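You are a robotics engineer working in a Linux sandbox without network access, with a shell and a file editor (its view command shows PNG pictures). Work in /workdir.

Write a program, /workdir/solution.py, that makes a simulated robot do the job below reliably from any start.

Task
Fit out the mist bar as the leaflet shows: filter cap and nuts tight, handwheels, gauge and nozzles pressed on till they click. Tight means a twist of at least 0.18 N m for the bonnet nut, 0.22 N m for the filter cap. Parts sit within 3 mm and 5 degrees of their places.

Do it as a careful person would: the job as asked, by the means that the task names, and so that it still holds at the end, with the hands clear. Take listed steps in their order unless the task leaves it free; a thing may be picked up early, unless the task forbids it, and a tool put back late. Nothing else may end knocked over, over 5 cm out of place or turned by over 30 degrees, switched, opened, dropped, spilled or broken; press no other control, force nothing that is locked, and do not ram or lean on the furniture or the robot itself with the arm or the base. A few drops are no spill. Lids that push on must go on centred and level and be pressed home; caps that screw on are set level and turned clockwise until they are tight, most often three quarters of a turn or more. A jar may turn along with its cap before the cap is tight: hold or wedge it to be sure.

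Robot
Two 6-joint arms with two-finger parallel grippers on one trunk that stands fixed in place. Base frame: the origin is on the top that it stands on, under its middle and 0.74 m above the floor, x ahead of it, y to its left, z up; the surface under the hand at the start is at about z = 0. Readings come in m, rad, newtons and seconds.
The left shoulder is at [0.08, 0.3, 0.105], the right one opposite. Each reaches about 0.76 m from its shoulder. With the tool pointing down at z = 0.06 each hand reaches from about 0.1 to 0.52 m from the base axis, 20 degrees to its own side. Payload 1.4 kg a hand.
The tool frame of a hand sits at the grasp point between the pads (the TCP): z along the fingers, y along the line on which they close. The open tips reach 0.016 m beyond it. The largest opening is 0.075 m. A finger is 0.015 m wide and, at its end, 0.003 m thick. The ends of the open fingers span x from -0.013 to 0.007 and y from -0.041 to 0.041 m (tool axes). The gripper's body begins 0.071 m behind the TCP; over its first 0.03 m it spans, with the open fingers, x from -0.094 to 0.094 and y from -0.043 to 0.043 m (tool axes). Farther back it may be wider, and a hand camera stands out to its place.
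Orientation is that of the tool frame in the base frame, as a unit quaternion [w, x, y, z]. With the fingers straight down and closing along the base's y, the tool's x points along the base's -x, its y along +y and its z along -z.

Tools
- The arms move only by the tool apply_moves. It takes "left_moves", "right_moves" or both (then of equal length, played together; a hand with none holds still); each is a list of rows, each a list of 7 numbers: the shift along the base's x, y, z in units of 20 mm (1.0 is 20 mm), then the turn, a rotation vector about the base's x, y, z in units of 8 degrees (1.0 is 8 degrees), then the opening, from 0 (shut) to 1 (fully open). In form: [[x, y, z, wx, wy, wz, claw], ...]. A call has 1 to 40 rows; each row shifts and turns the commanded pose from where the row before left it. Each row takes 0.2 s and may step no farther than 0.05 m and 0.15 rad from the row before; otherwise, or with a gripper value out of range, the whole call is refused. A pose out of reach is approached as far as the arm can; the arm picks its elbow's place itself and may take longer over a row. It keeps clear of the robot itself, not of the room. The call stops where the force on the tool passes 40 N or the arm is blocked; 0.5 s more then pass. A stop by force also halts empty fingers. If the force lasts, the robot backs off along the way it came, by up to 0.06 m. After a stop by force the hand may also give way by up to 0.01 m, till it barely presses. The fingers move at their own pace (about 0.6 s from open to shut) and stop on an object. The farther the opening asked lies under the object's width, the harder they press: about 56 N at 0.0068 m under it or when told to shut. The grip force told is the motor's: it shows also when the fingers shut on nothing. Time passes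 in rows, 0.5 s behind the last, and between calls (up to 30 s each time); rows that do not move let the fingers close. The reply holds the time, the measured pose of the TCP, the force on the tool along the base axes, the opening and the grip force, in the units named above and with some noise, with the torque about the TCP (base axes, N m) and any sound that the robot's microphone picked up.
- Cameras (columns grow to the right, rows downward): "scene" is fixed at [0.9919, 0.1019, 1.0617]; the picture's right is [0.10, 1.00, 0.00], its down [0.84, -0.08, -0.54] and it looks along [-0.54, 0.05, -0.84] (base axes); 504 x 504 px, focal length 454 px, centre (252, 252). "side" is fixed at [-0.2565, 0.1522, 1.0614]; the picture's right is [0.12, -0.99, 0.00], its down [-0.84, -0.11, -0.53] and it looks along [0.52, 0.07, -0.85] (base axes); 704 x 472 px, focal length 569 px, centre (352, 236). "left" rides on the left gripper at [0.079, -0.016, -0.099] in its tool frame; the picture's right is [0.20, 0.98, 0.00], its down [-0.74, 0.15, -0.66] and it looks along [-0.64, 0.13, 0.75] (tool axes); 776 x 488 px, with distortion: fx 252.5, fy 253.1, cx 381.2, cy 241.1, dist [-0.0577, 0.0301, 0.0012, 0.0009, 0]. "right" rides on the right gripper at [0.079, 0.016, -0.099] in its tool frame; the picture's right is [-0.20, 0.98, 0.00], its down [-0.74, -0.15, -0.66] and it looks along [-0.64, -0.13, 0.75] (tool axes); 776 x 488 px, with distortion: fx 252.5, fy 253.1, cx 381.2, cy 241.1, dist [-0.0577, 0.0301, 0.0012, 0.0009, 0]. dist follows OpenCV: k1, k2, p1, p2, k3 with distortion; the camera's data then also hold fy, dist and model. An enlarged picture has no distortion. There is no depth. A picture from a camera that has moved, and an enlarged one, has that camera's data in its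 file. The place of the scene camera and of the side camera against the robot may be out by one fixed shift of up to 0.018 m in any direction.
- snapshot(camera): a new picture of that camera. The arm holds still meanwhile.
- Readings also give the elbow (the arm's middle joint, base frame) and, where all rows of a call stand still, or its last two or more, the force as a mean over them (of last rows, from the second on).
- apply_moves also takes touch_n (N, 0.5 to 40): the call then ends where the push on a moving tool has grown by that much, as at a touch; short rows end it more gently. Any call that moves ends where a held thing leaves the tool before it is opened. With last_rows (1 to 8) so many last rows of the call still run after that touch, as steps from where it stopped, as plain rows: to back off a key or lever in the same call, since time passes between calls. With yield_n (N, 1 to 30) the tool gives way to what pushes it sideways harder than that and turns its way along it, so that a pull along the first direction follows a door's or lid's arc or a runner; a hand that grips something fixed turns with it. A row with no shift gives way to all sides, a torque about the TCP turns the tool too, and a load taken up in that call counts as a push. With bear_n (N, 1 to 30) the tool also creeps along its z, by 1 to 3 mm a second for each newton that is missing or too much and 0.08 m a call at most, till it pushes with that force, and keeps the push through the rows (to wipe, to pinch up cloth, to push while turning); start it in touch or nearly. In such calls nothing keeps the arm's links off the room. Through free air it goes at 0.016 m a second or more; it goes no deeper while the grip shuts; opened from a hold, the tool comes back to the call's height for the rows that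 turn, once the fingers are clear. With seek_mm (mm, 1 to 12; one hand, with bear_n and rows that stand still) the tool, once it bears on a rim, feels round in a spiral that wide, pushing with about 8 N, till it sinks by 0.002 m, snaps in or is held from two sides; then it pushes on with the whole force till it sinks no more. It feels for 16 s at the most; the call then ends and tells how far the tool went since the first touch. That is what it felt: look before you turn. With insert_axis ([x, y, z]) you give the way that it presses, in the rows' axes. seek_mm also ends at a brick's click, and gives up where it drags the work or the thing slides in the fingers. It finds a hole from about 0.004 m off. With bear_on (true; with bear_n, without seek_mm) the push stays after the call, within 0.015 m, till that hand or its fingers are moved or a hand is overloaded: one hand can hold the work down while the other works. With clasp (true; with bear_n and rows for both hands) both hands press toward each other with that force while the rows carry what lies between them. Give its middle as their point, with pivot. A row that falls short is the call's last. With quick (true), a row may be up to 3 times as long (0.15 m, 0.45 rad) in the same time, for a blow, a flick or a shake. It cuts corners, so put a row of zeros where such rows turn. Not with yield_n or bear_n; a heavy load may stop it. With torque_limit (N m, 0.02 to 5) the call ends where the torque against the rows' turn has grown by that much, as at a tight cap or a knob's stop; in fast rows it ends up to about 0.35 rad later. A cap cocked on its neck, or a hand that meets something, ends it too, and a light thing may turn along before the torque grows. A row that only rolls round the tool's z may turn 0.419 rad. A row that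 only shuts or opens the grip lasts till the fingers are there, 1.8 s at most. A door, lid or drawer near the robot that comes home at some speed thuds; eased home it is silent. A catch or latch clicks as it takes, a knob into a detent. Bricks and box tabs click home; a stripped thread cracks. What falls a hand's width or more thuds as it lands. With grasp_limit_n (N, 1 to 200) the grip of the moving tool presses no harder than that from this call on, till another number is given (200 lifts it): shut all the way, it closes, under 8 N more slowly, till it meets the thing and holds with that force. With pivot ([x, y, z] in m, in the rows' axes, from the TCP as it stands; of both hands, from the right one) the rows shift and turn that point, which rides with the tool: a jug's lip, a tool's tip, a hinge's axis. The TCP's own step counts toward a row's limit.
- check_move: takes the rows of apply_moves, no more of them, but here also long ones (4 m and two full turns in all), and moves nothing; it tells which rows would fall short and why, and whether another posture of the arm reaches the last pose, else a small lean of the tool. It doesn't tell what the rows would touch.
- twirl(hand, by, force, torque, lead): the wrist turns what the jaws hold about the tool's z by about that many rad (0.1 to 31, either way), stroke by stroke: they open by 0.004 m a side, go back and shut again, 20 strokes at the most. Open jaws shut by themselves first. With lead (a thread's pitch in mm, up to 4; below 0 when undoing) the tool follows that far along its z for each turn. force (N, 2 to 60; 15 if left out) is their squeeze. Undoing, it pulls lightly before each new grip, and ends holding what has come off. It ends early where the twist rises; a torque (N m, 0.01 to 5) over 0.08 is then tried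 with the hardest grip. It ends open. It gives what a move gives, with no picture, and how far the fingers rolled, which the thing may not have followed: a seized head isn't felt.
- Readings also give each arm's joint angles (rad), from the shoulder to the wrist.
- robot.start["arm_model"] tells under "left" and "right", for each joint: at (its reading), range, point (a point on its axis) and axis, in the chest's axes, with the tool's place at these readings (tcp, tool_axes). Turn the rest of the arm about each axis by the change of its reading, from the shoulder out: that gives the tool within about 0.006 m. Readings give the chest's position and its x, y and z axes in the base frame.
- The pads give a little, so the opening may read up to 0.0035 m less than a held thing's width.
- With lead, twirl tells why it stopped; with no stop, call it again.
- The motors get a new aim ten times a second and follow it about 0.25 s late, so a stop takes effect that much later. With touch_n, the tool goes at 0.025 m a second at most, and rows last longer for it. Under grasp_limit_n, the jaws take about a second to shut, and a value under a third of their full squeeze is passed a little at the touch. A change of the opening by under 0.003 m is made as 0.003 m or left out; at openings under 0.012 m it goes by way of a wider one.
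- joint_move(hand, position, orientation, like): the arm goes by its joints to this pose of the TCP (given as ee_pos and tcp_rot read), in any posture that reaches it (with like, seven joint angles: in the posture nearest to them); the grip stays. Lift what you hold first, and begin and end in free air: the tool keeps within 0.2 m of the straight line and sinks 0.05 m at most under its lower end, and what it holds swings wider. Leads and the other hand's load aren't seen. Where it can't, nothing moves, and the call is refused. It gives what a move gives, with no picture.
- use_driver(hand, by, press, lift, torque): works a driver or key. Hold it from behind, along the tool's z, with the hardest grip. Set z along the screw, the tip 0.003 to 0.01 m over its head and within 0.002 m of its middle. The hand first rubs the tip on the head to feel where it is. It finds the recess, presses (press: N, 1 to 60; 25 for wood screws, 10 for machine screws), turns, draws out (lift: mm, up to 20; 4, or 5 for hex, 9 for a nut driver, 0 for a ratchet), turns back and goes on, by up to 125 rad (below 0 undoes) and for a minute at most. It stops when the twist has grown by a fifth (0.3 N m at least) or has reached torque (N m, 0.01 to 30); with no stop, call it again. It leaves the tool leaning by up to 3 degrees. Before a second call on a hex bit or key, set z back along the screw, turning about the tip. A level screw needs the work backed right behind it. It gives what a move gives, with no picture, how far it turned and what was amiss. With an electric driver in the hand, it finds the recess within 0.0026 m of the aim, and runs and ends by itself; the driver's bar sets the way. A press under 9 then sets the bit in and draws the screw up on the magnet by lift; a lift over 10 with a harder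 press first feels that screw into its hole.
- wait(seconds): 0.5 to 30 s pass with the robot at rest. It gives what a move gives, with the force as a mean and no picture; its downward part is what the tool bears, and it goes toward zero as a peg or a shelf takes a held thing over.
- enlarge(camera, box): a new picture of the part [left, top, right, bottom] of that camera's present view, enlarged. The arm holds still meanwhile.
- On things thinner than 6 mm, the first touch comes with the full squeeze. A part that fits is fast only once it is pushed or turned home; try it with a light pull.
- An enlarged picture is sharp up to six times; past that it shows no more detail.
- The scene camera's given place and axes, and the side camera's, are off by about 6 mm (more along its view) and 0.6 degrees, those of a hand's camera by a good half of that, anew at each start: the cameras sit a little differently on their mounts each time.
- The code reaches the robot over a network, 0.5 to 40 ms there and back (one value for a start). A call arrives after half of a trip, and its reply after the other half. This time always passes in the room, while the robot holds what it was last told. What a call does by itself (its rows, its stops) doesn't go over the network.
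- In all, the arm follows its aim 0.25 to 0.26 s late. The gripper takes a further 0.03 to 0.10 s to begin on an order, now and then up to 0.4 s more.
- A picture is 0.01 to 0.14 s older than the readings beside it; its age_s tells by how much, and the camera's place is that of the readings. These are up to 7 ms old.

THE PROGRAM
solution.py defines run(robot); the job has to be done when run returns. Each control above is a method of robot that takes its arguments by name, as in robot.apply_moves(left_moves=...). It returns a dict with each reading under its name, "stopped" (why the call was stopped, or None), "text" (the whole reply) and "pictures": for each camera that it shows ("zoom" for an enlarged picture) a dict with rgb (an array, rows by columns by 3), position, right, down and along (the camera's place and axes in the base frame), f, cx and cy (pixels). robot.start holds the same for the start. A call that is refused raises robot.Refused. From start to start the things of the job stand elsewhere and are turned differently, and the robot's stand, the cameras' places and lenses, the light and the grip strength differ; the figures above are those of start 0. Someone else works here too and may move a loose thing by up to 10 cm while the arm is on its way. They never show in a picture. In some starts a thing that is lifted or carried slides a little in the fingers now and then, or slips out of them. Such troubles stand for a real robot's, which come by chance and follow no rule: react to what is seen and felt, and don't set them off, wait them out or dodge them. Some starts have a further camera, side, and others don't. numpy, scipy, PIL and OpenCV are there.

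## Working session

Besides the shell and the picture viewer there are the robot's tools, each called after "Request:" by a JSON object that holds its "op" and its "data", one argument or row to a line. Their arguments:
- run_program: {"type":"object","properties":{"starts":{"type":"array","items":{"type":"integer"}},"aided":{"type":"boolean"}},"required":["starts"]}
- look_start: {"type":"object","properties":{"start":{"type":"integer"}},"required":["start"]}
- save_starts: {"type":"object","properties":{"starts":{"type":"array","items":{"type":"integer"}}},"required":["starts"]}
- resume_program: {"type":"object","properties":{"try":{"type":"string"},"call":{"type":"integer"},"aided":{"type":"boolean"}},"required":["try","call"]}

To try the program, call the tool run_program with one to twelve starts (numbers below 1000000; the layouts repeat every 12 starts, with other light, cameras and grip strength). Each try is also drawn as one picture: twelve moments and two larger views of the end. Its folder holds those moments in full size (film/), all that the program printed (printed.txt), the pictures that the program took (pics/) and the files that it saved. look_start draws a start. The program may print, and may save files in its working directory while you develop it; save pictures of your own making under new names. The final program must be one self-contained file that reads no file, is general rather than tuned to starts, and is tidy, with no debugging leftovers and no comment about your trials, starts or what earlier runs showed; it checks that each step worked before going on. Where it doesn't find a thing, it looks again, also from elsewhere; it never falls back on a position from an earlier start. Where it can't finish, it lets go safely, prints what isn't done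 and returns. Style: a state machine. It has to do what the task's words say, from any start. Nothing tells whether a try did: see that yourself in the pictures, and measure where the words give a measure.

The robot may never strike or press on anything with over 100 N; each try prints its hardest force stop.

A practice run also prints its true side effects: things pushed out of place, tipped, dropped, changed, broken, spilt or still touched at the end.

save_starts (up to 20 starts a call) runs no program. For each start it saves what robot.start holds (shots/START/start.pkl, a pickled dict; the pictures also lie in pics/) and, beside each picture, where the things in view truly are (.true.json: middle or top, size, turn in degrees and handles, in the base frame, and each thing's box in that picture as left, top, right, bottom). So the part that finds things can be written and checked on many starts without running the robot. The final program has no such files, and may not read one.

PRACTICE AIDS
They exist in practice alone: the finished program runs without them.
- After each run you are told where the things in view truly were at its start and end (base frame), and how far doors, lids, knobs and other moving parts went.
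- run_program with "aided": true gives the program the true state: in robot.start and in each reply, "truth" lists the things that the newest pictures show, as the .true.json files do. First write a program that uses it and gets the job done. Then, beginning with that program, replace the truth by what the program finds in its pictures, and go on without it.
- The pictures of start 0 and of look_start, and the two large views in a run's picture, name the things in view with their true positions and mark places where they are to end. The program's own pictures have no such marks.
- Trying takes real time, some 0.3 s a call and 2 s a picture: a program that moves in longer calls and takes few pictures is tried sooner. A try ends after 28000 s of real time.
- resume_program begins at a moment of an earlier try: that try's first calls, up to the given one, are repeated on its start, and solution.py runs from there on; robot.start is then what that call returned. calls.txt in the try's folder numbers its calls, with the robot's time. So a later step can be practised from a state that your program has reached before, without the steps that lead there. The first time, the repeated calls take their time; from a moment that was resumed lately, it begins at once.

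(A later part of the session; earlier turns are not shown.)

```bash
cd /workdir; cat src/h_find.py
```

```text
# ---------------------------------------------------------------- what is where

CELLS = np.array(list(itertools.product(np.arange(-0.6, 0.72, 0.025), np.arange(-0.37, 0.31, 0.025), [0.01])))


class Thing:
    """A loose thing, where it was last seen, and how far off that may be."""

    def __init__(self, kind, pose, sightings=0):
        self.kind, self.solids, self.pose = kind, kind.solids, pose
        self.blur, self.sightings, self.absences = 0.01, sightings, 0
        self.level = self.middle[2]

    @property
    def middle(self):
        return carry(self.pose, self.kind.middle)

    @property
    def lying(self):
        return abs(self.pose[2, 2]) < 0.7

    def righted(self):
        """Its pose, tilted about its middle to the nearest of the ways in which it rests on a level top."""
        axis = self.pose[:3, 2]
        rest = min(self.kind.rests, key=lambda rest: abs(rest[2, 2] - axis[2]))
        turn = turn_onto(axis, np.r_[axis[:2] / (norm(axis[:2]) + 1e-9) * rest[0, 2], rest[2, 2]])
        return frame(turn, self.middle) @ shifted(self.pose, -self.middle)


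class Scene:
    """The arms, the bar with what has been fitted to it, and the loose things."""

    def __init__(self, robot):
        self.calibration = Calibration()
        self.arms = [Arm(robot, side, self.calibration) for side in SIDES]
        self.loose, self.fitted, self.astray = [], [], set()
        self.unseen = np.ones(len(CELLS))
        self.floor = 0.1

    @property
    def bar(self):
        return self.calibration.bar()

    def all_of(self, kind):
        return [thing for thing in self.loose if thing.kind is kind]

    def other(self, arm):
        return self.arms[arm is self.arms[0]]

    def look(self, arm, points=None, margin=0.01, closest=6, slip=None):
        """A picture from a hand. `slip` is how far the arm's readings are known to be off in this posture."""
        view = arm.look(points, margin, closest)
        view.other_joints = self.other(arm).joints
        if slip is not None:
            view.pose, view.slip = inverse(slip) @ view.pose, slip
        return view

    def robot_in(self, view):
        """The robot's own bodies as they stood when a picture was taken."""
        arm, other = view.arm, self.other(view.arm)
        tool = view.pose @ inverse(arm.camera_in_tool())
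        bodies = [Body(fingers(view.gap) + PALM, tool), Body(STAND, np.eye(4))]
        for side, joints in ((arm.side, arm.true(view.reading)), (other.side, view.other_joints)):
            links = link_poses(side, joints)
            bodies += [Body(ARM_FOOT, frame(None, shoulder(side) * [1, 1, 0]))] + [Body(solids, links[i]) for i, solids in LIMBS]
        bodies.append(Body(fingers(OPEN) + PALM + WRIST, links[-1]))
        return bodies + ([Body(arm.held.solids, tool @ arm.held.in_tool)] if arm.held else [])

    def fixed(self, bar):
        return [Body(BAR + HOSE + WALL, bar)] + [Body(thing.solids, bar @ thing.pose) for thing in self.fitted]

    def see_fingers(self, view):
        """Learns the camera's mount from the fingers in a picture."""
        arm = view.arm
        return self.calibration.learn(view, fingers(view.gap), lambda state: view.pose @ inverse(arm.camera_in_tool(state)),
                                      [Body(PALM, view.pose @ inverse(arm.camera_in_tool()))], doubt_of(0.3 * MM, 0.25 * DEG))

    def spot_bar(self, views):
        """Finds the bar by its row of coloured sockets."""
        best, found = 0.0, None
        for view in views:
            backdrop = Backdrop(view, self.robot_in(view))
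            blue, orange = ([view.on_level(pixel, 0.045)[0] for pixel, _, _ in backdrop.spots(HUES.index(hue), 2.5 * MM)]
                            for hue in ("blue", "orange"))
            for a, b, end in itertools.product(blue, orange, (0, 3)):
                if abs(norm(a - b) - 0.07) < 0.018:
                    along = (b - a) * (1 if end == 0 else -1)
                    pose = frame(rot_z(math.atan2(along[1], along[0])), a * [1, 1, 0]) @ inverse(at_mm(*NOZZLES_AT[end][0]))
                    pose = backdrop.slide(BAR_SKIN, pose, 0.015, 5 * DEG, (0.07, 0.03, 0))
                    (gain,), (agree,), (seen,) = backdrop.rate(BAR_SKIN, pose[None])
                    if agree > 0.3 and seen > 0.5 and gain * agree > best:
                        best, found = gain * agree, pose
        if found is not None:
            self.calibration.state[:3] = *found[:2, 3], math.atan2(found[1, 0], found[0, 0])
        return found is not None

    def see_bar(self, view):
        """Learns from the bar in a picture, and shifts the view so that it agrees with the bar's pose."""
        def seen(state):
            return view.pose @ inverse(view.arm.camera(view.reading, state)) @ self.calibration.bar(state)

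        def guess(pose, reach):
            return pose if reach < 6 * MM else Backdrop(view, others).slide(BAR_SKIN, pose, 3 * reach, 4 * DEG, (0.05, 0.03, 0))

        view.pose = view.arm.camera(view.reading)
        others = self.robot_in(view) + self.fixed(self.bar)[1:] + [Body(HOSE, self.bar)] + self.loose
        noise = doubt_about(view.pose, self.bar, 0.5 * MM, 0.17 * DEG) + doubt_of(0.3 * MM, 0.08 * DEG)
        fit = self.calibration.learn(view, BAR, seen, others, noise, guess)
        view.pose = view.arm.camera(view.reading) if fit is None else self.bar @ inverse(fit.pose) @ view.pose
        view.slip = view.arm.camera(view.reading) @ inverse(view.pose)
        slopes = self.calibration.slopes(seen)[3:]
        view.waver = 0.002 + (fit is None) * 0.002 + math.sqrt(np.trace(slopes @ self.calibration.doubt @ slopes.T))
        return fit

    def gap_to_props(self, kind, pose):
        """How far a part is from the bar and the other things on which it may lean."""
        props = [Body(BAR + HOSE, self.bar)] + [thing for thing in self.loose if thing.kind in FIXTURES]
        return clearance(placed(pose, part_balls(kind)), [obstacle for prop in props for obstacle in obstacles_of(prop)])

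    def measure(self, view, thing, others):
        """Fits a resting thing to a view: as lying level or, where it may lean on something and that fits better, as tilted.
        One picture tells little about its distance, so it is slid along the line of sight to what it rests on."""
        kind, sight = thing.kind, thing.middle - view.pose[:3, 3]
        down, reach = sight / max(-sight[2], 0.5 * norm(sight)), 2 * MM + 3 * norm(sight) / view.f
        if kind in FIXTURES:
            doubt = doubt_of([0.01, 0.01, MM], np.array([0.3, 0.3, 6]) * DEG)
        else:
            doubt = doubt_of([5 * MM, 5 * MM, (1.6 if norm(sight) < 0.25 else 0.8) * MM], np.array([0.4, 0.4, 10 if thing.lying else 0.4]) * DEG)
        level = shifted(thing.righted(), down * (thing.middle[2] - thing.level))
        fit = Fit(view, Body(thing.solids, level), others, doubt, reach, thing.righted())
        askew = angle_between(level[:3, 2], thing.pose[:3, 2]) > 5 * DEG
        if kind in PARTS and (askew or thing.lying and self.gap_to_props(kind, thing.pose) < 3 * MM):
            leaning = Fit(view, thing, others, doubt_of(np.array([5, 5, 4]) * MM, np.array([8, 8, 10]) * DEG), reach)
            if leaning.match > fit.match + 0.07:
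                fit, lowest = leaning, carry(leaning.pose, kind.skin.points)[:, 2].min()
                fit.pose = shifted(fit.pose, down * lowest * (lowest < 9 * MM))
        sound = fit.match > 0.4 and fit.points > 6
        if sound:
            thing.pose, thing.blur = fit.pose, blur_at(view, thing)
        return fit.match * sound

    def find_again(self, view, thing):
        """Measures a thing from near, about where it is expected, level or else propped up. Tells whether it is there."""
        kind, before = thing.kind, (thing.pose, thing.blur)
        others = self.robot_in(view) + self.fixed(self.bar) + self.beside(thing)
        backdrop, best = Backdrop(view, others), (0.95, *before)

        def propped():
            middle = frame(None, carry(before[0], kind.middle))
            poses = [middle @ frame(rot_vec(tilt * rot_z(spin)[0])) @ inverse(middle) @ before[0] for tilt in (0.2, 0.4) for spin in SPINS[::4]]
            poses = np.array([backdrop.slide(kind.skin, pose, 0.01, 0, kind.middle) for pose in poses])
            return poses[np.argmax(backdrop.rate(kind.skin, poses)[0])]

        for reach in (0, 0.012, None):
            thing.pose = propped() if reach is None else backdrop.slide(kind.skin, before[0], reach, 6 * DEG * thing.lying * (reach > 0), kind.middle)
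            match = self.measure(view, thing, others) and self.measure(view, thing, others)
            _, (agree,), (seen,) = backdrop.rate(kind.skin, thing.pose[None])
            note('again', kind.name, reach, match, agree, (thing.pose - before[0])[:3, 3] * 1e3)  #D
            score = (max(match, 0.3) + agree - 0.25 * (reach is None)) * (seen > 0.3)
            best = max(best, (score, thing.pose, thing.blur), key=lambda found: found[0])
            if best[0] > (1.3 if reach == 0 else 1.1):
                break
        _, thing.pose, thing.blur = best
        thing.sightings += best[0] > 0.95
        return best[0] > 0.95

    def miss(self, place, reach=0.13):
        """Notes that something may lie unseen near a place."""
        self.unseen[np.linalg.norm(carry(self.bar, CELLS)[:, :2] - place[:2], axis=1) < reach] = 4

    def see_seat(self, view, seat):
        """Shifts a view so that it agrees with the post of a seat and with what stands on it. Tells whether that worked."""
        def here(pose):
            return norm(pose[:2, 3] - seat.pose[:2, 3]) < 5 * MM and pose[2, 2] > 0.9

        solids = [solid for solid in BAR if isinstance(solid, Lathe) and here(solid.pose)]
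        others = [Body([solid for solid in BAR + HOSE + WALL if solid not in solids], self.bar)] + self.robot_in(view) + self.loose
        others += [Body(thing.solids, self.bar @ thing.pose) for thing in self.fitted if not here(thing.pose)]
        solids += [thing.solids[0].moved(thing.pose) for thing in self.fitted if here(thing.pose)]
        mouth = self.bar @ shifted(seat.pose, (seat.entry - seat.home) * UP)
        fit = Fit(view, Body(solids, self.bar), others, doubt_about(mouth, self.bar, 1.2 * MM, 0.3 * DEG), 4 * MM)
        note('seat', round(fit.match, 2), round(fit.points), (carry(inverse(mouth) @ fit.pose @ inverse(self.bar), mouth[:3, 3])) * 1e3)  #D
        shot(view, 'seat', [Body(solids, fit.pose)], others)  #D
        if fit.match > 0.35 and fit.points > 15:
            view.pose = self.bar @ inverse(fit.pose) @ view.pose
            view.slip = view.arm.camera(view.reading) @ inverse(view.pose)
        return fit.match > 0.35 and fit.points > 15

    def see_held(self, view, slant):
        """Fits the held part, which may be out of line with the pads by about a slant, to a view. Tells whether that worked."""
        arm, held = view.arm, view.arm.held
        tool = view.pose @ inverse(arm.camera_in_tool())
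        others = self.robot_in(view)[:-1] + self.fixed(self.bar) + self.loose
        pose, pinch = tool @ held.in_tool, tool @ frame(None, (0, 0, 0.009))
        fits = [Fit(view, Body(held.solids, pose), others, doubt_about(pinch, pose, np.array([1.5, 0.5, 1.5]) * MM, np.array([1, 4, 1]) * DEG), 3 * MM)]
        if fits[0].match < 0.6:
            doubt = doubt_about(pinch, pose, np.array([6, 0.7, 6]) * MM, [slant, 14 * DEG, slant])
            fits += [Fit(view, Body(held.solids, pose), others, doubt, 4 * MM, guess) for guess in Backdrop(view, others).likely(held.kind.skin, pose, doubt)]
        fit = max(fits, key=lambda fit: (fit.match + 0.06 * (fit is fits[0])) * fit.points ** 0.3)
        note('held', fits.index(fit) + 1, round(fit.match, 2), round(fit.points), step_between(held.in_tool, inverse(tool) @ fit.pose) * 1e3)  #D
        shot(view, 'held', [Body(held.solids, fit.pose)], others)  #D
        if fit.match > 0.45 and fit.points > 15:
            held.in_tool = inverse(tool) @ fit.pose
        return fit.match > 0.45 and fit.points > 15

    def see_fitted(self, view, thing):
        """Measures a part that has been let go on its seat. Tells whether it is there."""
        others = self.robot_in(view) + self.fixed(self.bar)
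        fits = []
        for higher in (0, 6 * MM, 0.014):
            body = Body(thing.solids, shifted(thing.pose, higher * UP))
            fits.append(Fit(view, body, others, doubt_of(np.array([0.6, 0.6, 4]) * MM, (1 + 500 * higher) * DEG), 4 * MM))
            note('fitted', higher, fits[-1].match, fits[-1].points, step_between(thing.pose, fits[-1].pose) * 1e3)  #D
            if fits[-1].match > 0.7:
                break
        fit = max(fits, key=lambda fit: fit.match * fit.points ** 0.3)
        shot(view, 'fitted', [Body(thing.solids, fit.pose)], others)  #D
        if fit.match > 0.45 and fit.points > 12:
            thing.pose = fit.pose
        return thing.pose is fit.pose

    def notice(self, view, groups=(FIXTURES, PARTS), sure=None):
        """Follows up the known loose things in a picture, but for one that is sure, and looks for new ones."""
        fixed = self.robot_in(view) + self.fixed(self.bar)
        backdrop = Backdrop(view, fixed)
        for kinds in groups:
            known = [thing for thing in self.loose if thing.kind in kinds]
            for thing in sorted(known, key=lambda thing: norm(thing.middle - view.pose[:3, 3])):
                if thing is sure or self.follow_up(backdrop, thing, fixed):
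                    backdrop.add(thing, thing.kind)
                else:
                    self.loose.remove(thing)
                    self.miss(thing.middle, 0.13 * (thing.sightings > 1))
            for hue in dict.fromkeys(kind.hue for kind in kinds):
                self.discover(backdrop, [kind for kind in kinds if kind.hue == hue], fixed)
        for twins in itertools.combinations(list(self.loose), 2):
            if twins[0].kind is twins[1].kind and norm(twins[0].middle - twins[1].middle) < 8 * MM and set(twins) <= set(self.loose):
                self.loose.remove(twins[twins[1] is not sure])
        for rack, ring in itertools.product(self.all_of(SMALL_RACK), self.all_of(RING)):
            if carry(inverse(rack.pose), ring.middle)[0] < 0 and ring.pose[2, 3] > 0.9 * PEG_STEP:
                rack.pose = rack.pose @ frame(rot_z(math.pi))
        if PARTS in groups:
            self.cover(backdrop)

    def cover(self, backdrop):
        """Notes which places of the table a picture has shown."""
        view, cells = backdrop.view, carry(self.bar, CELLS)
        sight = sight_of(view, cells, view.zoom)
        pixels = np.where(sight[:, None] > 0, view.project(cells)[0], 0).astype(int) // backdrop.GRAIN
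        bare = backdrop.paint[pixels[:, 1], pixels[:, 0]] == PAINT["table"]
        near = np.linalg.norm(cells - view.pose[:3, 3], axis=1) < backdrop.far[pixels[:, 1], pixels[:, 0]] + 0.03
        self.unseen *= 1 - sight * np.where(bare, 0.9, np.where(near, 0.7, 0.15))
        view.open_cells = (sight > 0) & bare

    def beside(self, thing):
        return [other for other in self.loose if other is not thing and norm(other.middle - thing.middle) < other.kind.reach + thing.kind.reach + 0.08]

    def follow_up(self, backdrop, thing, fixed):
        """Tells whether a thing may still be where it was, and takes its pose from this picture if that is the better one."""
        view, kind = backdrop.view, thing.kind
        blur = blur_at(view, thing)
        _, (agree,), (seen,) = backdrop.rate(kind.skin, thing.pose[None])
        if seen < 0.45 or blur > 0.008:
            return True
        pose = thing.pose
        if agree < 0.8:
            pose = backdrop.slide(kind.skin, pose, 1.5 * (thing.blur + blur), 5 * DEG * (thing.lying or kind in FIXTURES), kind.middle)
            agree = backdrop.rate(kind.skin, pose[None])[1][0]
        if agree < (0.6 if kind in FIXTURES else 0.25):
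            proven = thing.sightings > 1
            return seen < 0.7 or blur > max((2.5 - proven) * thing.blur, 0.004) or proven and agree > (0.2 if kind in FIXTURES else -0.1)
        thing.sightings += 1
        if blur < 1.1 * thing.blur and seen > 0.6:
            before, thing.pose = thing.pose, pose
            if not self.measure(view, thing, fixed + self.beside(thing)):
                thing.pose = before
        return True

    def discover(self, backdrop, kinds, fixed):
        """Tries the kinds of one hue on each spot of that hue that nothing known explains."""
        view, tried = backdrop.view, []
        for _ in range(12):
            spots = [spot for spot in backdrop.spots(kinds[0].hue, 0.3 * min(kind.spot for kind in kinds))
                     if all(norm(spot[0] - pixel) > 4 for pixel in tried) and on_top(self.bar, spot[2])]
            if not spots:
                return
            pixel, size, place = max(spots, key=lambda spot: spot[1])
            tried.append(pixel)
            guesses = [self.guess(backdrop, kind, rest, level, pixel) for kind in kinds if 0.3 < size / kind.spot < 7
                       for rest, level in self.ways_to_rest(kind, place)]
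            for _, thing in sorted(filter(None, guesses), key=lambda guess: -guess[0])[:2]:
                if self.measure(view, thing, fixed + self.beside(thing)) and self.admit(thing):
                    backdrop.add(thing, thing.kind)
                    break

    def level_at(self, place):
        """The height of the table, the plate or the rack under a place."""
        tops = obstacles_of(Body(BAR[:1], self.bar)) + [obstacles_of(rack)[0] for rack in self.loose if rack.kind in RACKS]
        return max([2 * top.half[2] for top in tops if top.distance(np.array([[*place[:2], top.pose[2, 3]]]))[0] < 0], default=0.0)

    def ways_to_rest(self, kind, place):
        """The rests and levels in which a kind is looked for near a place: the unusual ones only if one has gone astray."""
        ways = [(kind.rests[0], PEG_STEP * (kind is RING))]
        if kind in self.astray or kind in (BLUE, ORANGE):
            ways += [(rest, level) for rest in kind.rests for level in {0.0, self.level_at(place)}][kind is not RING:]
        return ways

    def admit(self, thing):
        """Takes in a new thing unless it would be inside another; of two that clash, the one seen better stays."""
        def depth_in(body):
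            points = carry(thing.pose, thing.kind.skin.points[::3])
            return -min(obstacle.distance(points).min() for obstacle in obstacles_of(body))

        if max(map(depth_in, self.fixed(self.bar))) > 4 * MM + thing.blur:
            return False
        leaflets = [Body(EASEL, leaflet.pose) for leaflet in self.all_of(LEAFLET)]
        if thing.kind in PARTS and any(under(easel, thing.middle) for easel in leaflets):
            return False
        clashes = [other for other in self.beside(thing) if (other.kind in PARTS) == (thing.kind in PARTS) and (
            depth_in(other) > 3 * MM or norm(other.middle - thing.middle) < 0.7 * min(other.kind.reach, thing.kind.reach))]
        if any(other.blur * (1.2 if other.kind is thing.kind else 0.6) < thing.blur for other in clashes):
            return any(other.kind is thing.kind for other in clashes)
        self.loose = [other for other in self.loose if other not in clashes] + [thing]
        if thing.kind is LEAFLET:
            self.loose = [other for other in self.loose if other is thing or not under(Body(EASEL, thing.pose), other.middle)]
        return True

    def guess(self, backdrop, kind, rest, level, pixel):
        """The pose in which a kind, resting in one way, best explains a spot, if that is a likely one."""
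        view, skin = backdrop.view, kind.skin
        round_ = isinstance(kind, PartKind) and abs(rest[2, 2]) > 0.7
        poses = frames(turns(2, np.arange(0, 360, 360 if round_ else 15) * DEG), [0, 0, level]) @ rest
        keys = np.flatnonzero(LIKENESS[skin.paint, kind.hue] > 0)
        keys = keys[np.linspace(0, len(keys) - 1, 60 if round_ else 16).astype(int)]
        points = skin.points[keys] @ np.swapaxes(poses[:, :3, :3], 1, 2) + poses[:, None, :3, 3]
        shifts = view.on_level(np.tile(pixel, (points[..., 0].size, 1)), points[..., 2].ravel()) - points.reshape(-1, 3)
        poses = frames(np.eye(3), shifts) @ poses.repeat(len(keys), 0)
        pose = poses[np.argmax(backdrop.rate(skin, poses)[0])]
        pose = backdrop.slide(skin, pose, 0.3 * kind.reach, 0 if round_ else 8 * DEG, kind.middle)
        (gain,), (agree,), (seen,) = backdrop.rate(skin, pose[None])
        thing = Thing(kind, pose)
        if agree < 0.5 or seen < 0.55 or gain < 0.25 * backdrop.area(skin, pose) or blur_at(view, thing) > 0.008:
            return None
        if level not in (0, PEG_STEP) and abs(level - self.level_at(thing.middle)) > 2 * MM:
            return None
        return gain * agree * (1 if rest is kind.rests[0] else 0.85), thing


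def on_top(bar, place):
    x, y, _ = carry(inverse(bar), place)
    return -0.7 < x < 0.8 and -0.42 < y < 0.33 and place[2] < 0.03


def under(body, place):
    return obstacles_of(body)[0].distance(place[None])[0] < 0


def blur_at(view, thing):
    """How far off a thing's place may be when it is taken from this view."""
    toward = view.pose[:3, 3] - thing.middle
    return 0.4 * MM + norm(toward) * (0.5 * view.waver + 0.001 + 0.7 / view.f) / max(unit(toward)[2], 0.2) ** 0.7


def sight_of(view, cells, zoom=1.0):
    """How well (0 to 1) a view shows each of some places on the table."""
    pixels, depth = view.project(cells)
    toward = view.pose[:3, 3] - cells
    return (view.shows(pixels, 20) & (depth > 0.03)) * np.clip(toward[:, 2] / (toward ** 2).sum(1) * zoom ** 0.7 / 2.2, 0, 1) ** 2


def past_fingers(view, points):
    """Which points a whole picture from the hand shows above or beside the fingers."""
    pixels, depth = view.project(points)
    across, down = np.abs(pixels[:, 0] / view.width - 0.5), pixels[:, 1] / view.height
    return view.shows(pixels, 20) & (depth > 0.03) & ((down < 0.4) | (across > 0.3))
```

```bash
cd /workdir; cat src/d_view.py; cat dev/ed.py dev/pv.py dev/t74.py
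```

```text
# ---------------------------------------------------------------- pictures

class View:
    """An undistorted picture, the pose of the camera that took it, and by what angle that may be off."""

    def __init__(self, picture, pose):
        self.picture = picture
        self.height, self.width = picture["rgb"].shape[:2]
        self.f, self.centre = picture["f"], np.array([picture["cx"], picture["cy"]]) - 0.5
        self.pose, self.waver, self.slip = pose, 0.002, np.eye(4)

    def rgb(self):
        return self.picture["rgb"].astype(np.float32)

    def project(self, points):
        local = carry(inverse(self.pose), np.atleast_2d(points))
        return local[:, :2] / np.maximum(local[:, 2:], 1e-3) * self.f + self.centre, local[:, 2]

    def rays(self, pixels):
        local = np.c_[(np.atleast_2d(pixels) - self.centre) / self.f, np.ones(len(np.atleast_2d(pixels)))]
        return local / np.linalg.norm(local, axis=1)[:, None] @ self.pose[:3, :3].T

    def on_level(self, pixels, height):
        rays = self.rays(pixels)
        return self.pose[:3, 3] + rays * ((height - self.pose[2, 3]) / np.minimum(rays[:, 2], -1e-3))[:, None]

    def shows(self, pixels, rim=3):
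        return ((pixels > rim) & (pixels < np.array([self.width, self.height]) - 1 - rim)).all(-1)

    def read(self, pixels, image=None):
        grid = pixels.reshape(len(pixels), -1, 2).astype(np.float32)
        found = cv2.remap(self.rgb if image is None else image, grid, None, cv2.INTER_LINEAR, borderMode=cv2.BORDER_REPLICATE)
        return found.reshape(*pixels.shape[:-1], -1)

    def cast(self, pixels, bodies):
        """Distance, paint and number of the body that each pixel should show (-1 for the table)."""
        rays, eye = self.rays(pixels), self.pose[:3, 3]
        run = np.where(rays[:, 2] < -0.02, -eye[2] / np.minimum(rays[:, 2], -0.02), 9.0)
        paint, owner = np.where(run < 9, PAINT["table"], PAINT["unknown"]), np.full(len(rays), -1)
        for number, body in enumerate(bodies):
            for solid in body.solids:
                pose = body.pose @ solid.pose
                toward = carry(pose, solid.middle) - eye
                near = np.flatnonzero(rays @ toward >= math.sqrt(max(toward @ toward - solid.reach ** 2, 0)) - (norm(toward) < solid.reach))
                if len(near):
                    far, painted = solid.hit((eye - pose[:3, 3]) @ pose[:3, :3], rays[near] @ pose[:3, :3])
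                    first = far < run[near] + 8 * MM * (owner[near] < 0)
                    near = near[first]
                    run[near], paint[near], owner[near] = far[first], painted[first], number
        return run, paint, owner


def hues_of(rgb):
    """The hue of each pixel, once the table's colour has been brought to its usual one."""
    r, g, b = np.moveaxis(rgb, -1, 0)
    table = (g > 1.05 * r) & (g > 1.05 * b) & (b > 0.6 * g) & (g > 70)
    tone = np.median(rgb[table][::7], 0) if table.mean() > 0.04 else np.array([143, 168, 134])
    h, s, v = np.moveaxis(cv2.cvtColor((rgb * ([152, 180, 143] / tone)).astype(np.float32), cv2.COLOR_RGB2HSV), -1, 0)
    rules = [("green", (h > 105) & (h < 175) & (s > 0.36) & (v > 40)), ("table", (h > 72) & (h < 160) & (s > 0.1) & (v > 60)),
             ("blue", (h > 200) & (h < 245) & (s > 0.42) & (v > 70)), ("red", ((h > 340) | (h < 11)) & (s > 0.35) & (v > 60)),
             ("orange", (h < 32) & (s > 0.55) & (v > 60)), ("yellow", (h < 72) & (s > 0.55) & (v > 50)),
             ("wood", (h < 50) & (s > 0.25) & (v > 70)), ("yellow", (h < 72) & (s > 0.3) & (v > 70)), ("dark", v < 115), ("grey", v < 185)]
    return np.select([rule for _, rule in rules], [HUES.index(hue) for hue, _ in rules], HUES.index("white"))


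class Backdrop:
    """The hues of a view beside what the bodies known so far should show there."""

    GRAIN = 3

    def __init__(self, view, bodies):
        self.view, self.hues = view, hues_of(view.rgb)
        columns, rows = (np.arange(-(-size // self.GRAIN)) * self.GRAIN + 1.0 for size in (view.width, view.height))
        self.pixels = np.stack(np.meshgrid(columns, rows), -1)
        self.far, self.paint, _ = (a.reshape(self.pixels.shape[:2]) for a in view.cast(self.pixels.reshape(-1, 2), bodies))

    def add(self, body, kind):
        (middle,), (depth,) = self.view.project(carry(body.pose, kind.middle))
        size = 2.5 * kind.reach * self.view.f / max(depth - kind.reach, 1e-3)
        near = np.nonzero((np.abs(self.pixels - middle) < size).all(-1))
        if len(near[0]):
            far, paint, owner = self.view.cast(self.pixels[near], [body])
            first = (owner == 0) & (far < self.far[near] + 5 * MM)
            near = tuple(index[first] for index in near)
            self.far[near], self.paint[near] = far[first], paint[first]

    def rate(self, skin, poses):
        """For each pose of a skin: how much better it would explain the picture (as an area), how well its hues agree
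        (up to 1), and which share of it is in sight."""
        eye = self.view.pose[:3, 3]
        local = np.einsum("nji,nj->ni", poses[:, :3, :3], eye - poses[:, :3, 3])
        far = np.linalg.norm(local[:, None] - skin.points, axis=-1)
        area = np.maximum(local @ skin.faces.T - (skin.points * skin.faces).sum(1), 0) / far
        points = skin.points @ np.swapaxes(poses[:, :3, :3], 1, 2) + poses[:, None, :3, 3]
        pixels, depth = self.view.project(points.reshape(-1, 3))
        shown = (self.view.shows(pixels, 0) & (depth > 0.02)).reshape(area.shape)
        u, v = np.moveaxis(np.where(shown[..., None], pixels.reshape(*area.shape, 2) + 0.5, 0).astype(int), -1, 0)
        cell, hues = (v // self.GRAIN, u // self.GRAIN), self.hues[v, u]
        seen = area * (shown & (far < self.far[cell] + 8 * MM))
        agree = (seen * LIKENESS[skin.paint, hues]).sum(1)
        gain = (agree - (seen * LIKENESS[self.paint[cell], hues]).sum(1)) / 2
        return gain, agree / (seen.sum(1) + 1e-12), seen.sum(1) / (area.sum(1) + 1e-12)

    def area(self, skin, pose):
        toward = unit((self.view.pose[:3, 3] - carry(pose, skin.points[0])) @ pose[:3, :3])
        return np.maximum(skin.faces @ toward, 0).sum()

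    def slide(self, skin, pose, reach, turn=0.0, about=(0, 0, 0)):
        """Slides and turns a pose on its level to where it explains the picture best."""
        moves = np.array(list(itertools.product((0, -1, 1, -2, 2), (0, -1, 1, -2, 2), (0, -1, 1) if turn else (0,)))) / [2, 2, 1]
        for share in (1, 0.5, 0.25, 0.12):
            rots, pivot = turns(2, moves[:, 2] * turn * share), carry(pose, about)
            poses = frames(rots, pivot - rots @ pivot + moves * [1, 1, 0] * reach * share) @ pose
            pose = poses[np.argmax(self.rate(skin, poses)[0])]
        return pose

    def likely(self, skin, pose, doubt):
        """A few poses, within the doubt about one, that explain the picture well."""
        chance, area, firmness = np.random.default_rng(0), self.area(skin, pose), np.linalg.inv(doubt)

        def best(steps, count):
            gain = self.rate(skin, np.array([stepped(pose, step) for step in steps]))[0]
            return steps[np.argsort(0.01 * area * (steps @ firmness * steps).sum(1) - gain)[:count]]

        steps = best(chance.multivariate_normal(np.zeros(6), doubt, 300), 3)
        return [stepped(pose, best(chance.multivariate_normal(step, doubt / 12, 80), 1)[0]) for step in steps]

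    def spots(self, hue, least):
        """The pixel, the half width and the place of each unexplained spot of a hue that is at least that wide."""
        strange = (LIKENESS[self.paint, hue] < 0).astype(np.uint8)
        strange = cv2.erode(strange, np.ones((2, 2), np.uint8)).repeat(self.GRAIN, 0).repeat(self.GRAIN, 1)
        mask = ((self.hues == hue) & strange[:self.view.height, :self.view.width]).astype(np.uint8)
        inside = cv2.distanceTransform(cv2.morphologyEx(mask, cv2.MORPH_CLOSE, np.ones((3, 3), np.uint8)), cv2.DIST_L2, 3)
        count, labels, boxes, _ = cv2.connectedComponentsWithStats((inside > 1).astype(np.uint8))
        for label in range(1, count):
            left, top, width, height = boxes[label, :4]
            box = np.s_[top:top + height, left:left + width]
            v, u = np.add(np.unravel_index(np.argmax(inside[box] * (labels[box] == label)), (height, width)), (top, left))
            far = self.far[v // self.GRAIN, u // self.GRAIN]
            place = self.view.pose[:3, 3] + self.view.rays([u, v])[0] * far
            size = inside[v, u] * self.view.project(place)[1][0] / self.view.f
            if size > least and far < 0.75:
                yield np.array([u, v], float), size, place


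class Outline:
    """The edges that a body should show in a view: where they are and how the colour changes across them."""

    def __init__(self, view, body, others, spacing=5.0):
        points, tangents = contours_of(body, view.pose[:3, 3])
        pixels, depth = view.project(points)
        along = view.project(points + tangents * 0.1)[0] - pixels
        length = np.maximum(np.linalg.norm(along, axis=1), 1e-9)
        stride = np.clip(np.round(spacing / (10 * length)), 1, 6).astype(int)
        index = np.flatnonzero(view.shows(pixels) & (depth > 0.02) & (np.arange(len(points)) % stride == 0))
        across = along[index, ::-1] * [1, -1] / length[index, None]
        run, paint, owner = view.cast(np.r_[pixels[index] - 0.7 * across, pixels[index] + 0.7 * across], [body] + others)
        run, paint, owner = run.reshape(2, -1), paint.reshape(2, -1), owner.reshape(2, -1)
        far = np.linalg.norm(points[index] - view.pose[:3, 3], axis=1)
        slack = 1.5 * MM + 3 * far / view.f
        seen = (owner == 0).any(0) & ((run > far - slack - 4 * MM * (owner == 0)) | (owner < 0)).all(0)
        change = PALETTE[paint[1]] - PALETTE[paint[0]]
        keep = seen & (np.linalg.norm(change, axis=1) > 35) & (paint != PAINT["unknown"]).all(0)
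        self.index, self.across, self.change, self.paint = index[keep], across[keep], change[keep], paint[:, keep]
        self.points, self.pixels = points[self.index], pixels[self.index]
        self.weight = np.minimum(10 * length[self.index] * stride[self.index] / spacing, 1.0)

    def response(self, before, after):
        """How well a step between two colours agrees with the change expected at each point (0 to 1)."""
        shape = (len(self.change),) + (1,) * (before.ndim - 2) + (3,)
        expected = self.change.reshape(shape)
        size = np.linalg.norm(expected, axis=-1)
        step = after - before
        agree = np.maximum((step * expected).sum(-1) / size, 0)
        return agree ** 3 / np.maximum((step * step).sum(-1), 1) / size

    def best_shift(self, view, reach):
        """The shift in the picture, within a reach in pixels, at which the outline as a whole fits best."""
        step = max(1.0, reach / 12)
        image = cv2.GaussianBlur(view.rgb, (0, 0), 0.7 * step)
        span = np.arange(-12, 13) * step
        shifts = np.stack(np.meshgrid(span, span), -1).reshape(-1, 2)
        shifts = shifts[np.linalg.norm(shifts, axis=1) <= reach]
        at, across = self.pixels[:, None] + shifts, self.across[:, None] * (1 + step)
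        fit = np.minimum(self.response(view.read(at - across, image), view.read(at + across, image)), 0.6)
        return shifts[np.argmax(self.weight @ fit * (1 - 0.15 * (shifts ** 2).sum(1) / reach ** 2))]

    def search(self, view, reach):
        """How far across the outline the picture's edge lies at each point, and how clear it is."""
        span = np.arange(-math.ceil(reach) - 2, math.ceil(reach) + 3)
        at = self.pixels[:, None] + self.across[:, None] * span[:, None]
        side = self.across[:, None, ::-1] * [1, -1]
        line = (view.read(at) + view.read(at + side) + view.read(at - side)) / 3
        fit = self.response(line[:, :-2], line[:, 2:])
        inner = fit[:, 1:-1]
        peaks = np.where((inner >= fit[:, :-2]) & (inner > fit[:, 2:]), np.minimum(inner, 0.5), 0)
        best = np.argmax(peaks * np.exp(-0.5 * (span[2:-2] / reach) ** 2), axis=1)
        rows = np.arange(len(best))
        a, b, c = fit[rows, best], fit[rows, best + 1], fit[rows, best + 2]
        offset = span[2:-2][best] + np.clip(0.5 * (a - c) / np.minimum(a - 2 * b + c, -1e-6), -0.5, 0.5)
        return offset, np.clip((peaks[rows, best] - 0.06) / 0.14, 0, 1)


def contours_of(body, eye):
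    points, tangents = [], []
    for solid in body.solids:
        pose = body.pose @ solid.pose
        p, t = solid.contours((eye - pose[:3, 3]) @ pose[:3, :3])
        points.append(carry(pose, p))
        tangents.append(t @ pose[:3, :3].T)
    return np.concatenate(points), np.concatenate(tangents)


class Fit:
    """Moves a body till its outline lies on the picture's edges. `doubt` is the covariance of its
    pose beforehand (shift, then turn about its origin). Gives the pose, the share of the outline
    that was found (`match`) and what the picture alone tells about the pose (`knowledge`, an
    information matrix, and `evidence`, its product with the step from the pose beforehand)."""

    def __init__(self, view, body, others, doubt, reach, guess=None):
        self.pose, self.match, self.points, self.knowledge = body.pose, 0.0, 0, np.zeros((6, 6))
        self.evidence = np.zeros(6)
        moving, firmness = Body(body.solids, body.pose if guess is None else guess), np.linalg.inv(doubt)
        outline = Outline(view, moving, others)
        if len(outline.index) < 8:
            return
        scale = view.f / np.median(view.project(outline.points)[1])
        pixels = max(reach * scale, 2.0)
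        if pixels > 5:
            offset = outline.across @ outline.best_shift(view, pixels)
            self.solve(view, moving, body.pose, firmness, outline, offset, outline.weight, 2.0)
            pixels = max(pixels / 2.5, 4.0)
        for size in (pixels, pixels * 0.7, max(pixels * 0.4, 2.5), 2.5, 2.0):
            outline = Outline(view, moving, others)
            if len(outline.index) < 8:
                return
            offset, clear = outline.search(view, size)
            left = self.solve(view, moving, body.pose, firmness, outline, offset, clear * outline.weight, max(size / 3, 0.7))
        good = clear * (np.abs(left) < max(1.2, 0.5 * MM * scale))
        self.pose, self.points = moving.pose, float(outline.weight @ good)
        self.match = self.points / outline.weight.sum()
        self.outline, self.left, self.clear = outline, left, clear

    def solve(self, view, moving, start, firmness, outline, offset, weight, spread):
        pixels, depth = view.project(outline.points)
        pull = np.c_[outline.across, -((pixels - view.centre) * outline.across).sum(1) / view.f]
        pull = pull * (view.f / depth)[:, None] @ view.pose[:3, :3].T
        slope = np.c_[pull, np.cross(outline.points - moving.pose[:3, 3], pull)]
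        done, step = step_between(start, moving.pose), np.zeros(6)
        trust = weight / max(1.0, math.sqrt(weight.sum() / 20)) / max(spread, 0.15 * MM * view.f / np.median(depth)) ** 2
        for _ in range(5):
            robust = trust / (1 + ((offset - slope @ step) / spread) ** 2) ** 1.5
            self.knowledge = slope.T @ (slope * robust[:, None])
            step = np.linalg.solve(self.knowledge + firmness, slope.T @ (robust * offset) - firmness @ done)
        self.evidence = (self.knowledge + firmness) @ (done + step)
        moving.pose = stepped(moving.pose, step)
        return offset - slope @ step


def doubt_of(shift, turn):
    return np.diag(np.r_[np.broadcast_to(shift, 3), np.broadcast_to(turn, 3)] ** 2)


def doubt_about(axes, body, shift, turn):
    """The doubt of a body's pose that may shift along the axes of some frame and turn about them."""
    rot = axes[:3, :3]
    spread = np.block([[rot, np.cross(rot.T, body[:3, 3] - axes[:3, 3]).T], [np.zeros((3, 3)), rot]])
    return spread @ doubt_of(shift, turn) @ spread.T
import glob
def sub(key,old,new,count=1):
    path=glob.glob(f'/workdir/src/{key}*.py')[0] if len(key)<3 else key
    s=open(path).read(); assert old in s,(path,old[:70]); open(path,'w').write(s.replace(old,new,count))
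def redo(key,start,end,new):
    """replaces from the text start up to (not including) the text end"""
    path=glob.glob(f'/workdir/src/{key}*.py')[0]; s=open(path).read(); i=s.index(start); j=s.index(end,i+len(start)) if end else len(s); open(path,'w').write(s[:i]+new+s[j:])
"""Views of a run from its pics/ folder and checkpoints: at(run, n) -> job, view (the picture taken at call n)"""
from t23 import *
import json,re,glob
from mont import mont
def job_at(run,n,after=True):
    fs=sorted(glob.glob(f'/workdir/runs/{run}/c*.pkl')); ns=[int(re.search(r'c(\d+)_',f).group(1)) for f in fs]
    k=min(m for m in ns if m>=n) if after else max(m for m in ns if m<=n)
    return ckpt.load([f for f,m in zip(fs,ns) if m==k][0],Fake)[0]
def pic_near(run,pose):
    best=None
    for f in sorted(glob.glob(f'/workdir/runs/{run}/pics/*_zoom.json')):
        j=json.load(open(f)); d=norm(np.array(j['position'])-pose[:3,3])+.1*norm(np.array(j['along'])-pose[:3,2])
        if best is None or d<best[0]-1e-9: best=(d,f,j)
    return best
def pics_of(run): return sorted(glob.glob(f'/workdir/runs/{run}/pics/*_zoom.png'))
def at(run,n):
    """the checkpoint must be at the same posture as the picture"""
    job=job_at(run,n); arm=job.move.arm; sc=job.scene
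    shot_=cv2.resize(cv2.imread(sorted(glob.glob(f'/workdir/runs/{run}/s{n:04d}_*.jpg'))[0]),(97,61),interpolation=cv2.INTER_AREA).astype(float)
    raw=tool_pose(arm.side,arm.read)@arm.mount; c=[]
    for f in pics_of(run):
        j=json.load(open(f[:-3]+'json'))
        if norm(np.array(j['position'])-raw[:3,3])<.04: c.append((np.abs(cv2.resize(cv2.imread(f),(97,61),interpolation=cv2.INTER_AREA)-shot_).mean(),f,j))
    _,f,j=min(c,key=lambda x:x[0]); j['rgb']=cv2.imread(f)[:,:,::-1]
    v=View(j,arm.camera(arm.read+arm.play)@(inverse(raw)@picture_pose(j) if norm(np.array(j['position'])-raw[:3,3])>.001 else np.eye(4))); v.arm,v.reading,v.gap,v.zoom=arm,arm.read+arm.play,arm.gap,j['f']/253; v.other_joints=sc.other(arm).joints; v.note=str(n)
    return job,v
def draw(v,bodies,others=(),gamma=1.,scale=1,all_=False):
    im=(255*(v.picture['rgb'][:,:,::-1]/255.)**gamma).astype(np.uint8); im=cv2.resize(im,None,fx=scale,fy=scale,interpolation=cv2.INTER_CUBIC)
    for b in bodies:
        px=v.project(contours_of(b,v.pose[:3,3])[0])[0] if all_ else Outline(v,b,list(others),7.0).pixels
        for p in px: cv2.circle(im,tuple(int(x) for x in ((p+.5)*scale-.5)*8),7,(255,0,255),-1,cv2.LINE_AA,3)
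    cv2.putText(im,v.note,(4,16),0,.6,(0,0,255),2); return im
from pv import *
T0=frame(rot_y(math.pi),(0,0,1.))
def finger_views(run):
    out=[]
    for f in pics_of(run)[:26]:
        j=json.load(open(f[:-3]+'json'))
        if 780<j['f']<1180 and abs(j['cx']-388)<75 and 100<j['cy']<300: j['rgb']=cv2.imread(f)[:,:,::-1]; out.append((f,j))
    return out
if __name__=='__main__':
  ims=[]
  for s in range(12,24):
    run=f'037_start{s}'; job=job_at(run,40); sc=job.scene
    arms=sorted(sc.arms,key=lambda arm: norm(shoulder(arm.side)-sc.bar[:3,3])); fv=finger_views(run); line=[]
    for k,(f,j) in enumerate(fv[:6]):
        arm=arms[k//3]; v=View(j,T0@arm.camera_in_tool()); v.note=f'{s} '+os.path.basename(f)
        fit=Fit(v,Body(fingers(OPEN),T0),[Body(PALM,T0)],doubt_about(v.pose,T0,4*MM,.006),.002)
        fit2=Fit(v,Body(fingers(OPEN),T0),[Body(PALM,T0)],doubt_about(v.pose,T0,4*MM,.006),.012)
        line.append(f'{fit.match:.2f}/{fit2.match:.2f}')
        if s==19 and k in (0,1): ims.append(draw(v,[Body(fingers(OPEN),T0)],[Body(PALM,T0)],gamma=.7,scale=.8))
    st=sc.calibration.state; print(s,len(fv),' '.join(line),*[np.round(st[Calibration.span(a.side)[6:12]]*1e3).astype(int) for a in arms])
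  mont(ims,2,'/workdir/v/m.png')
```

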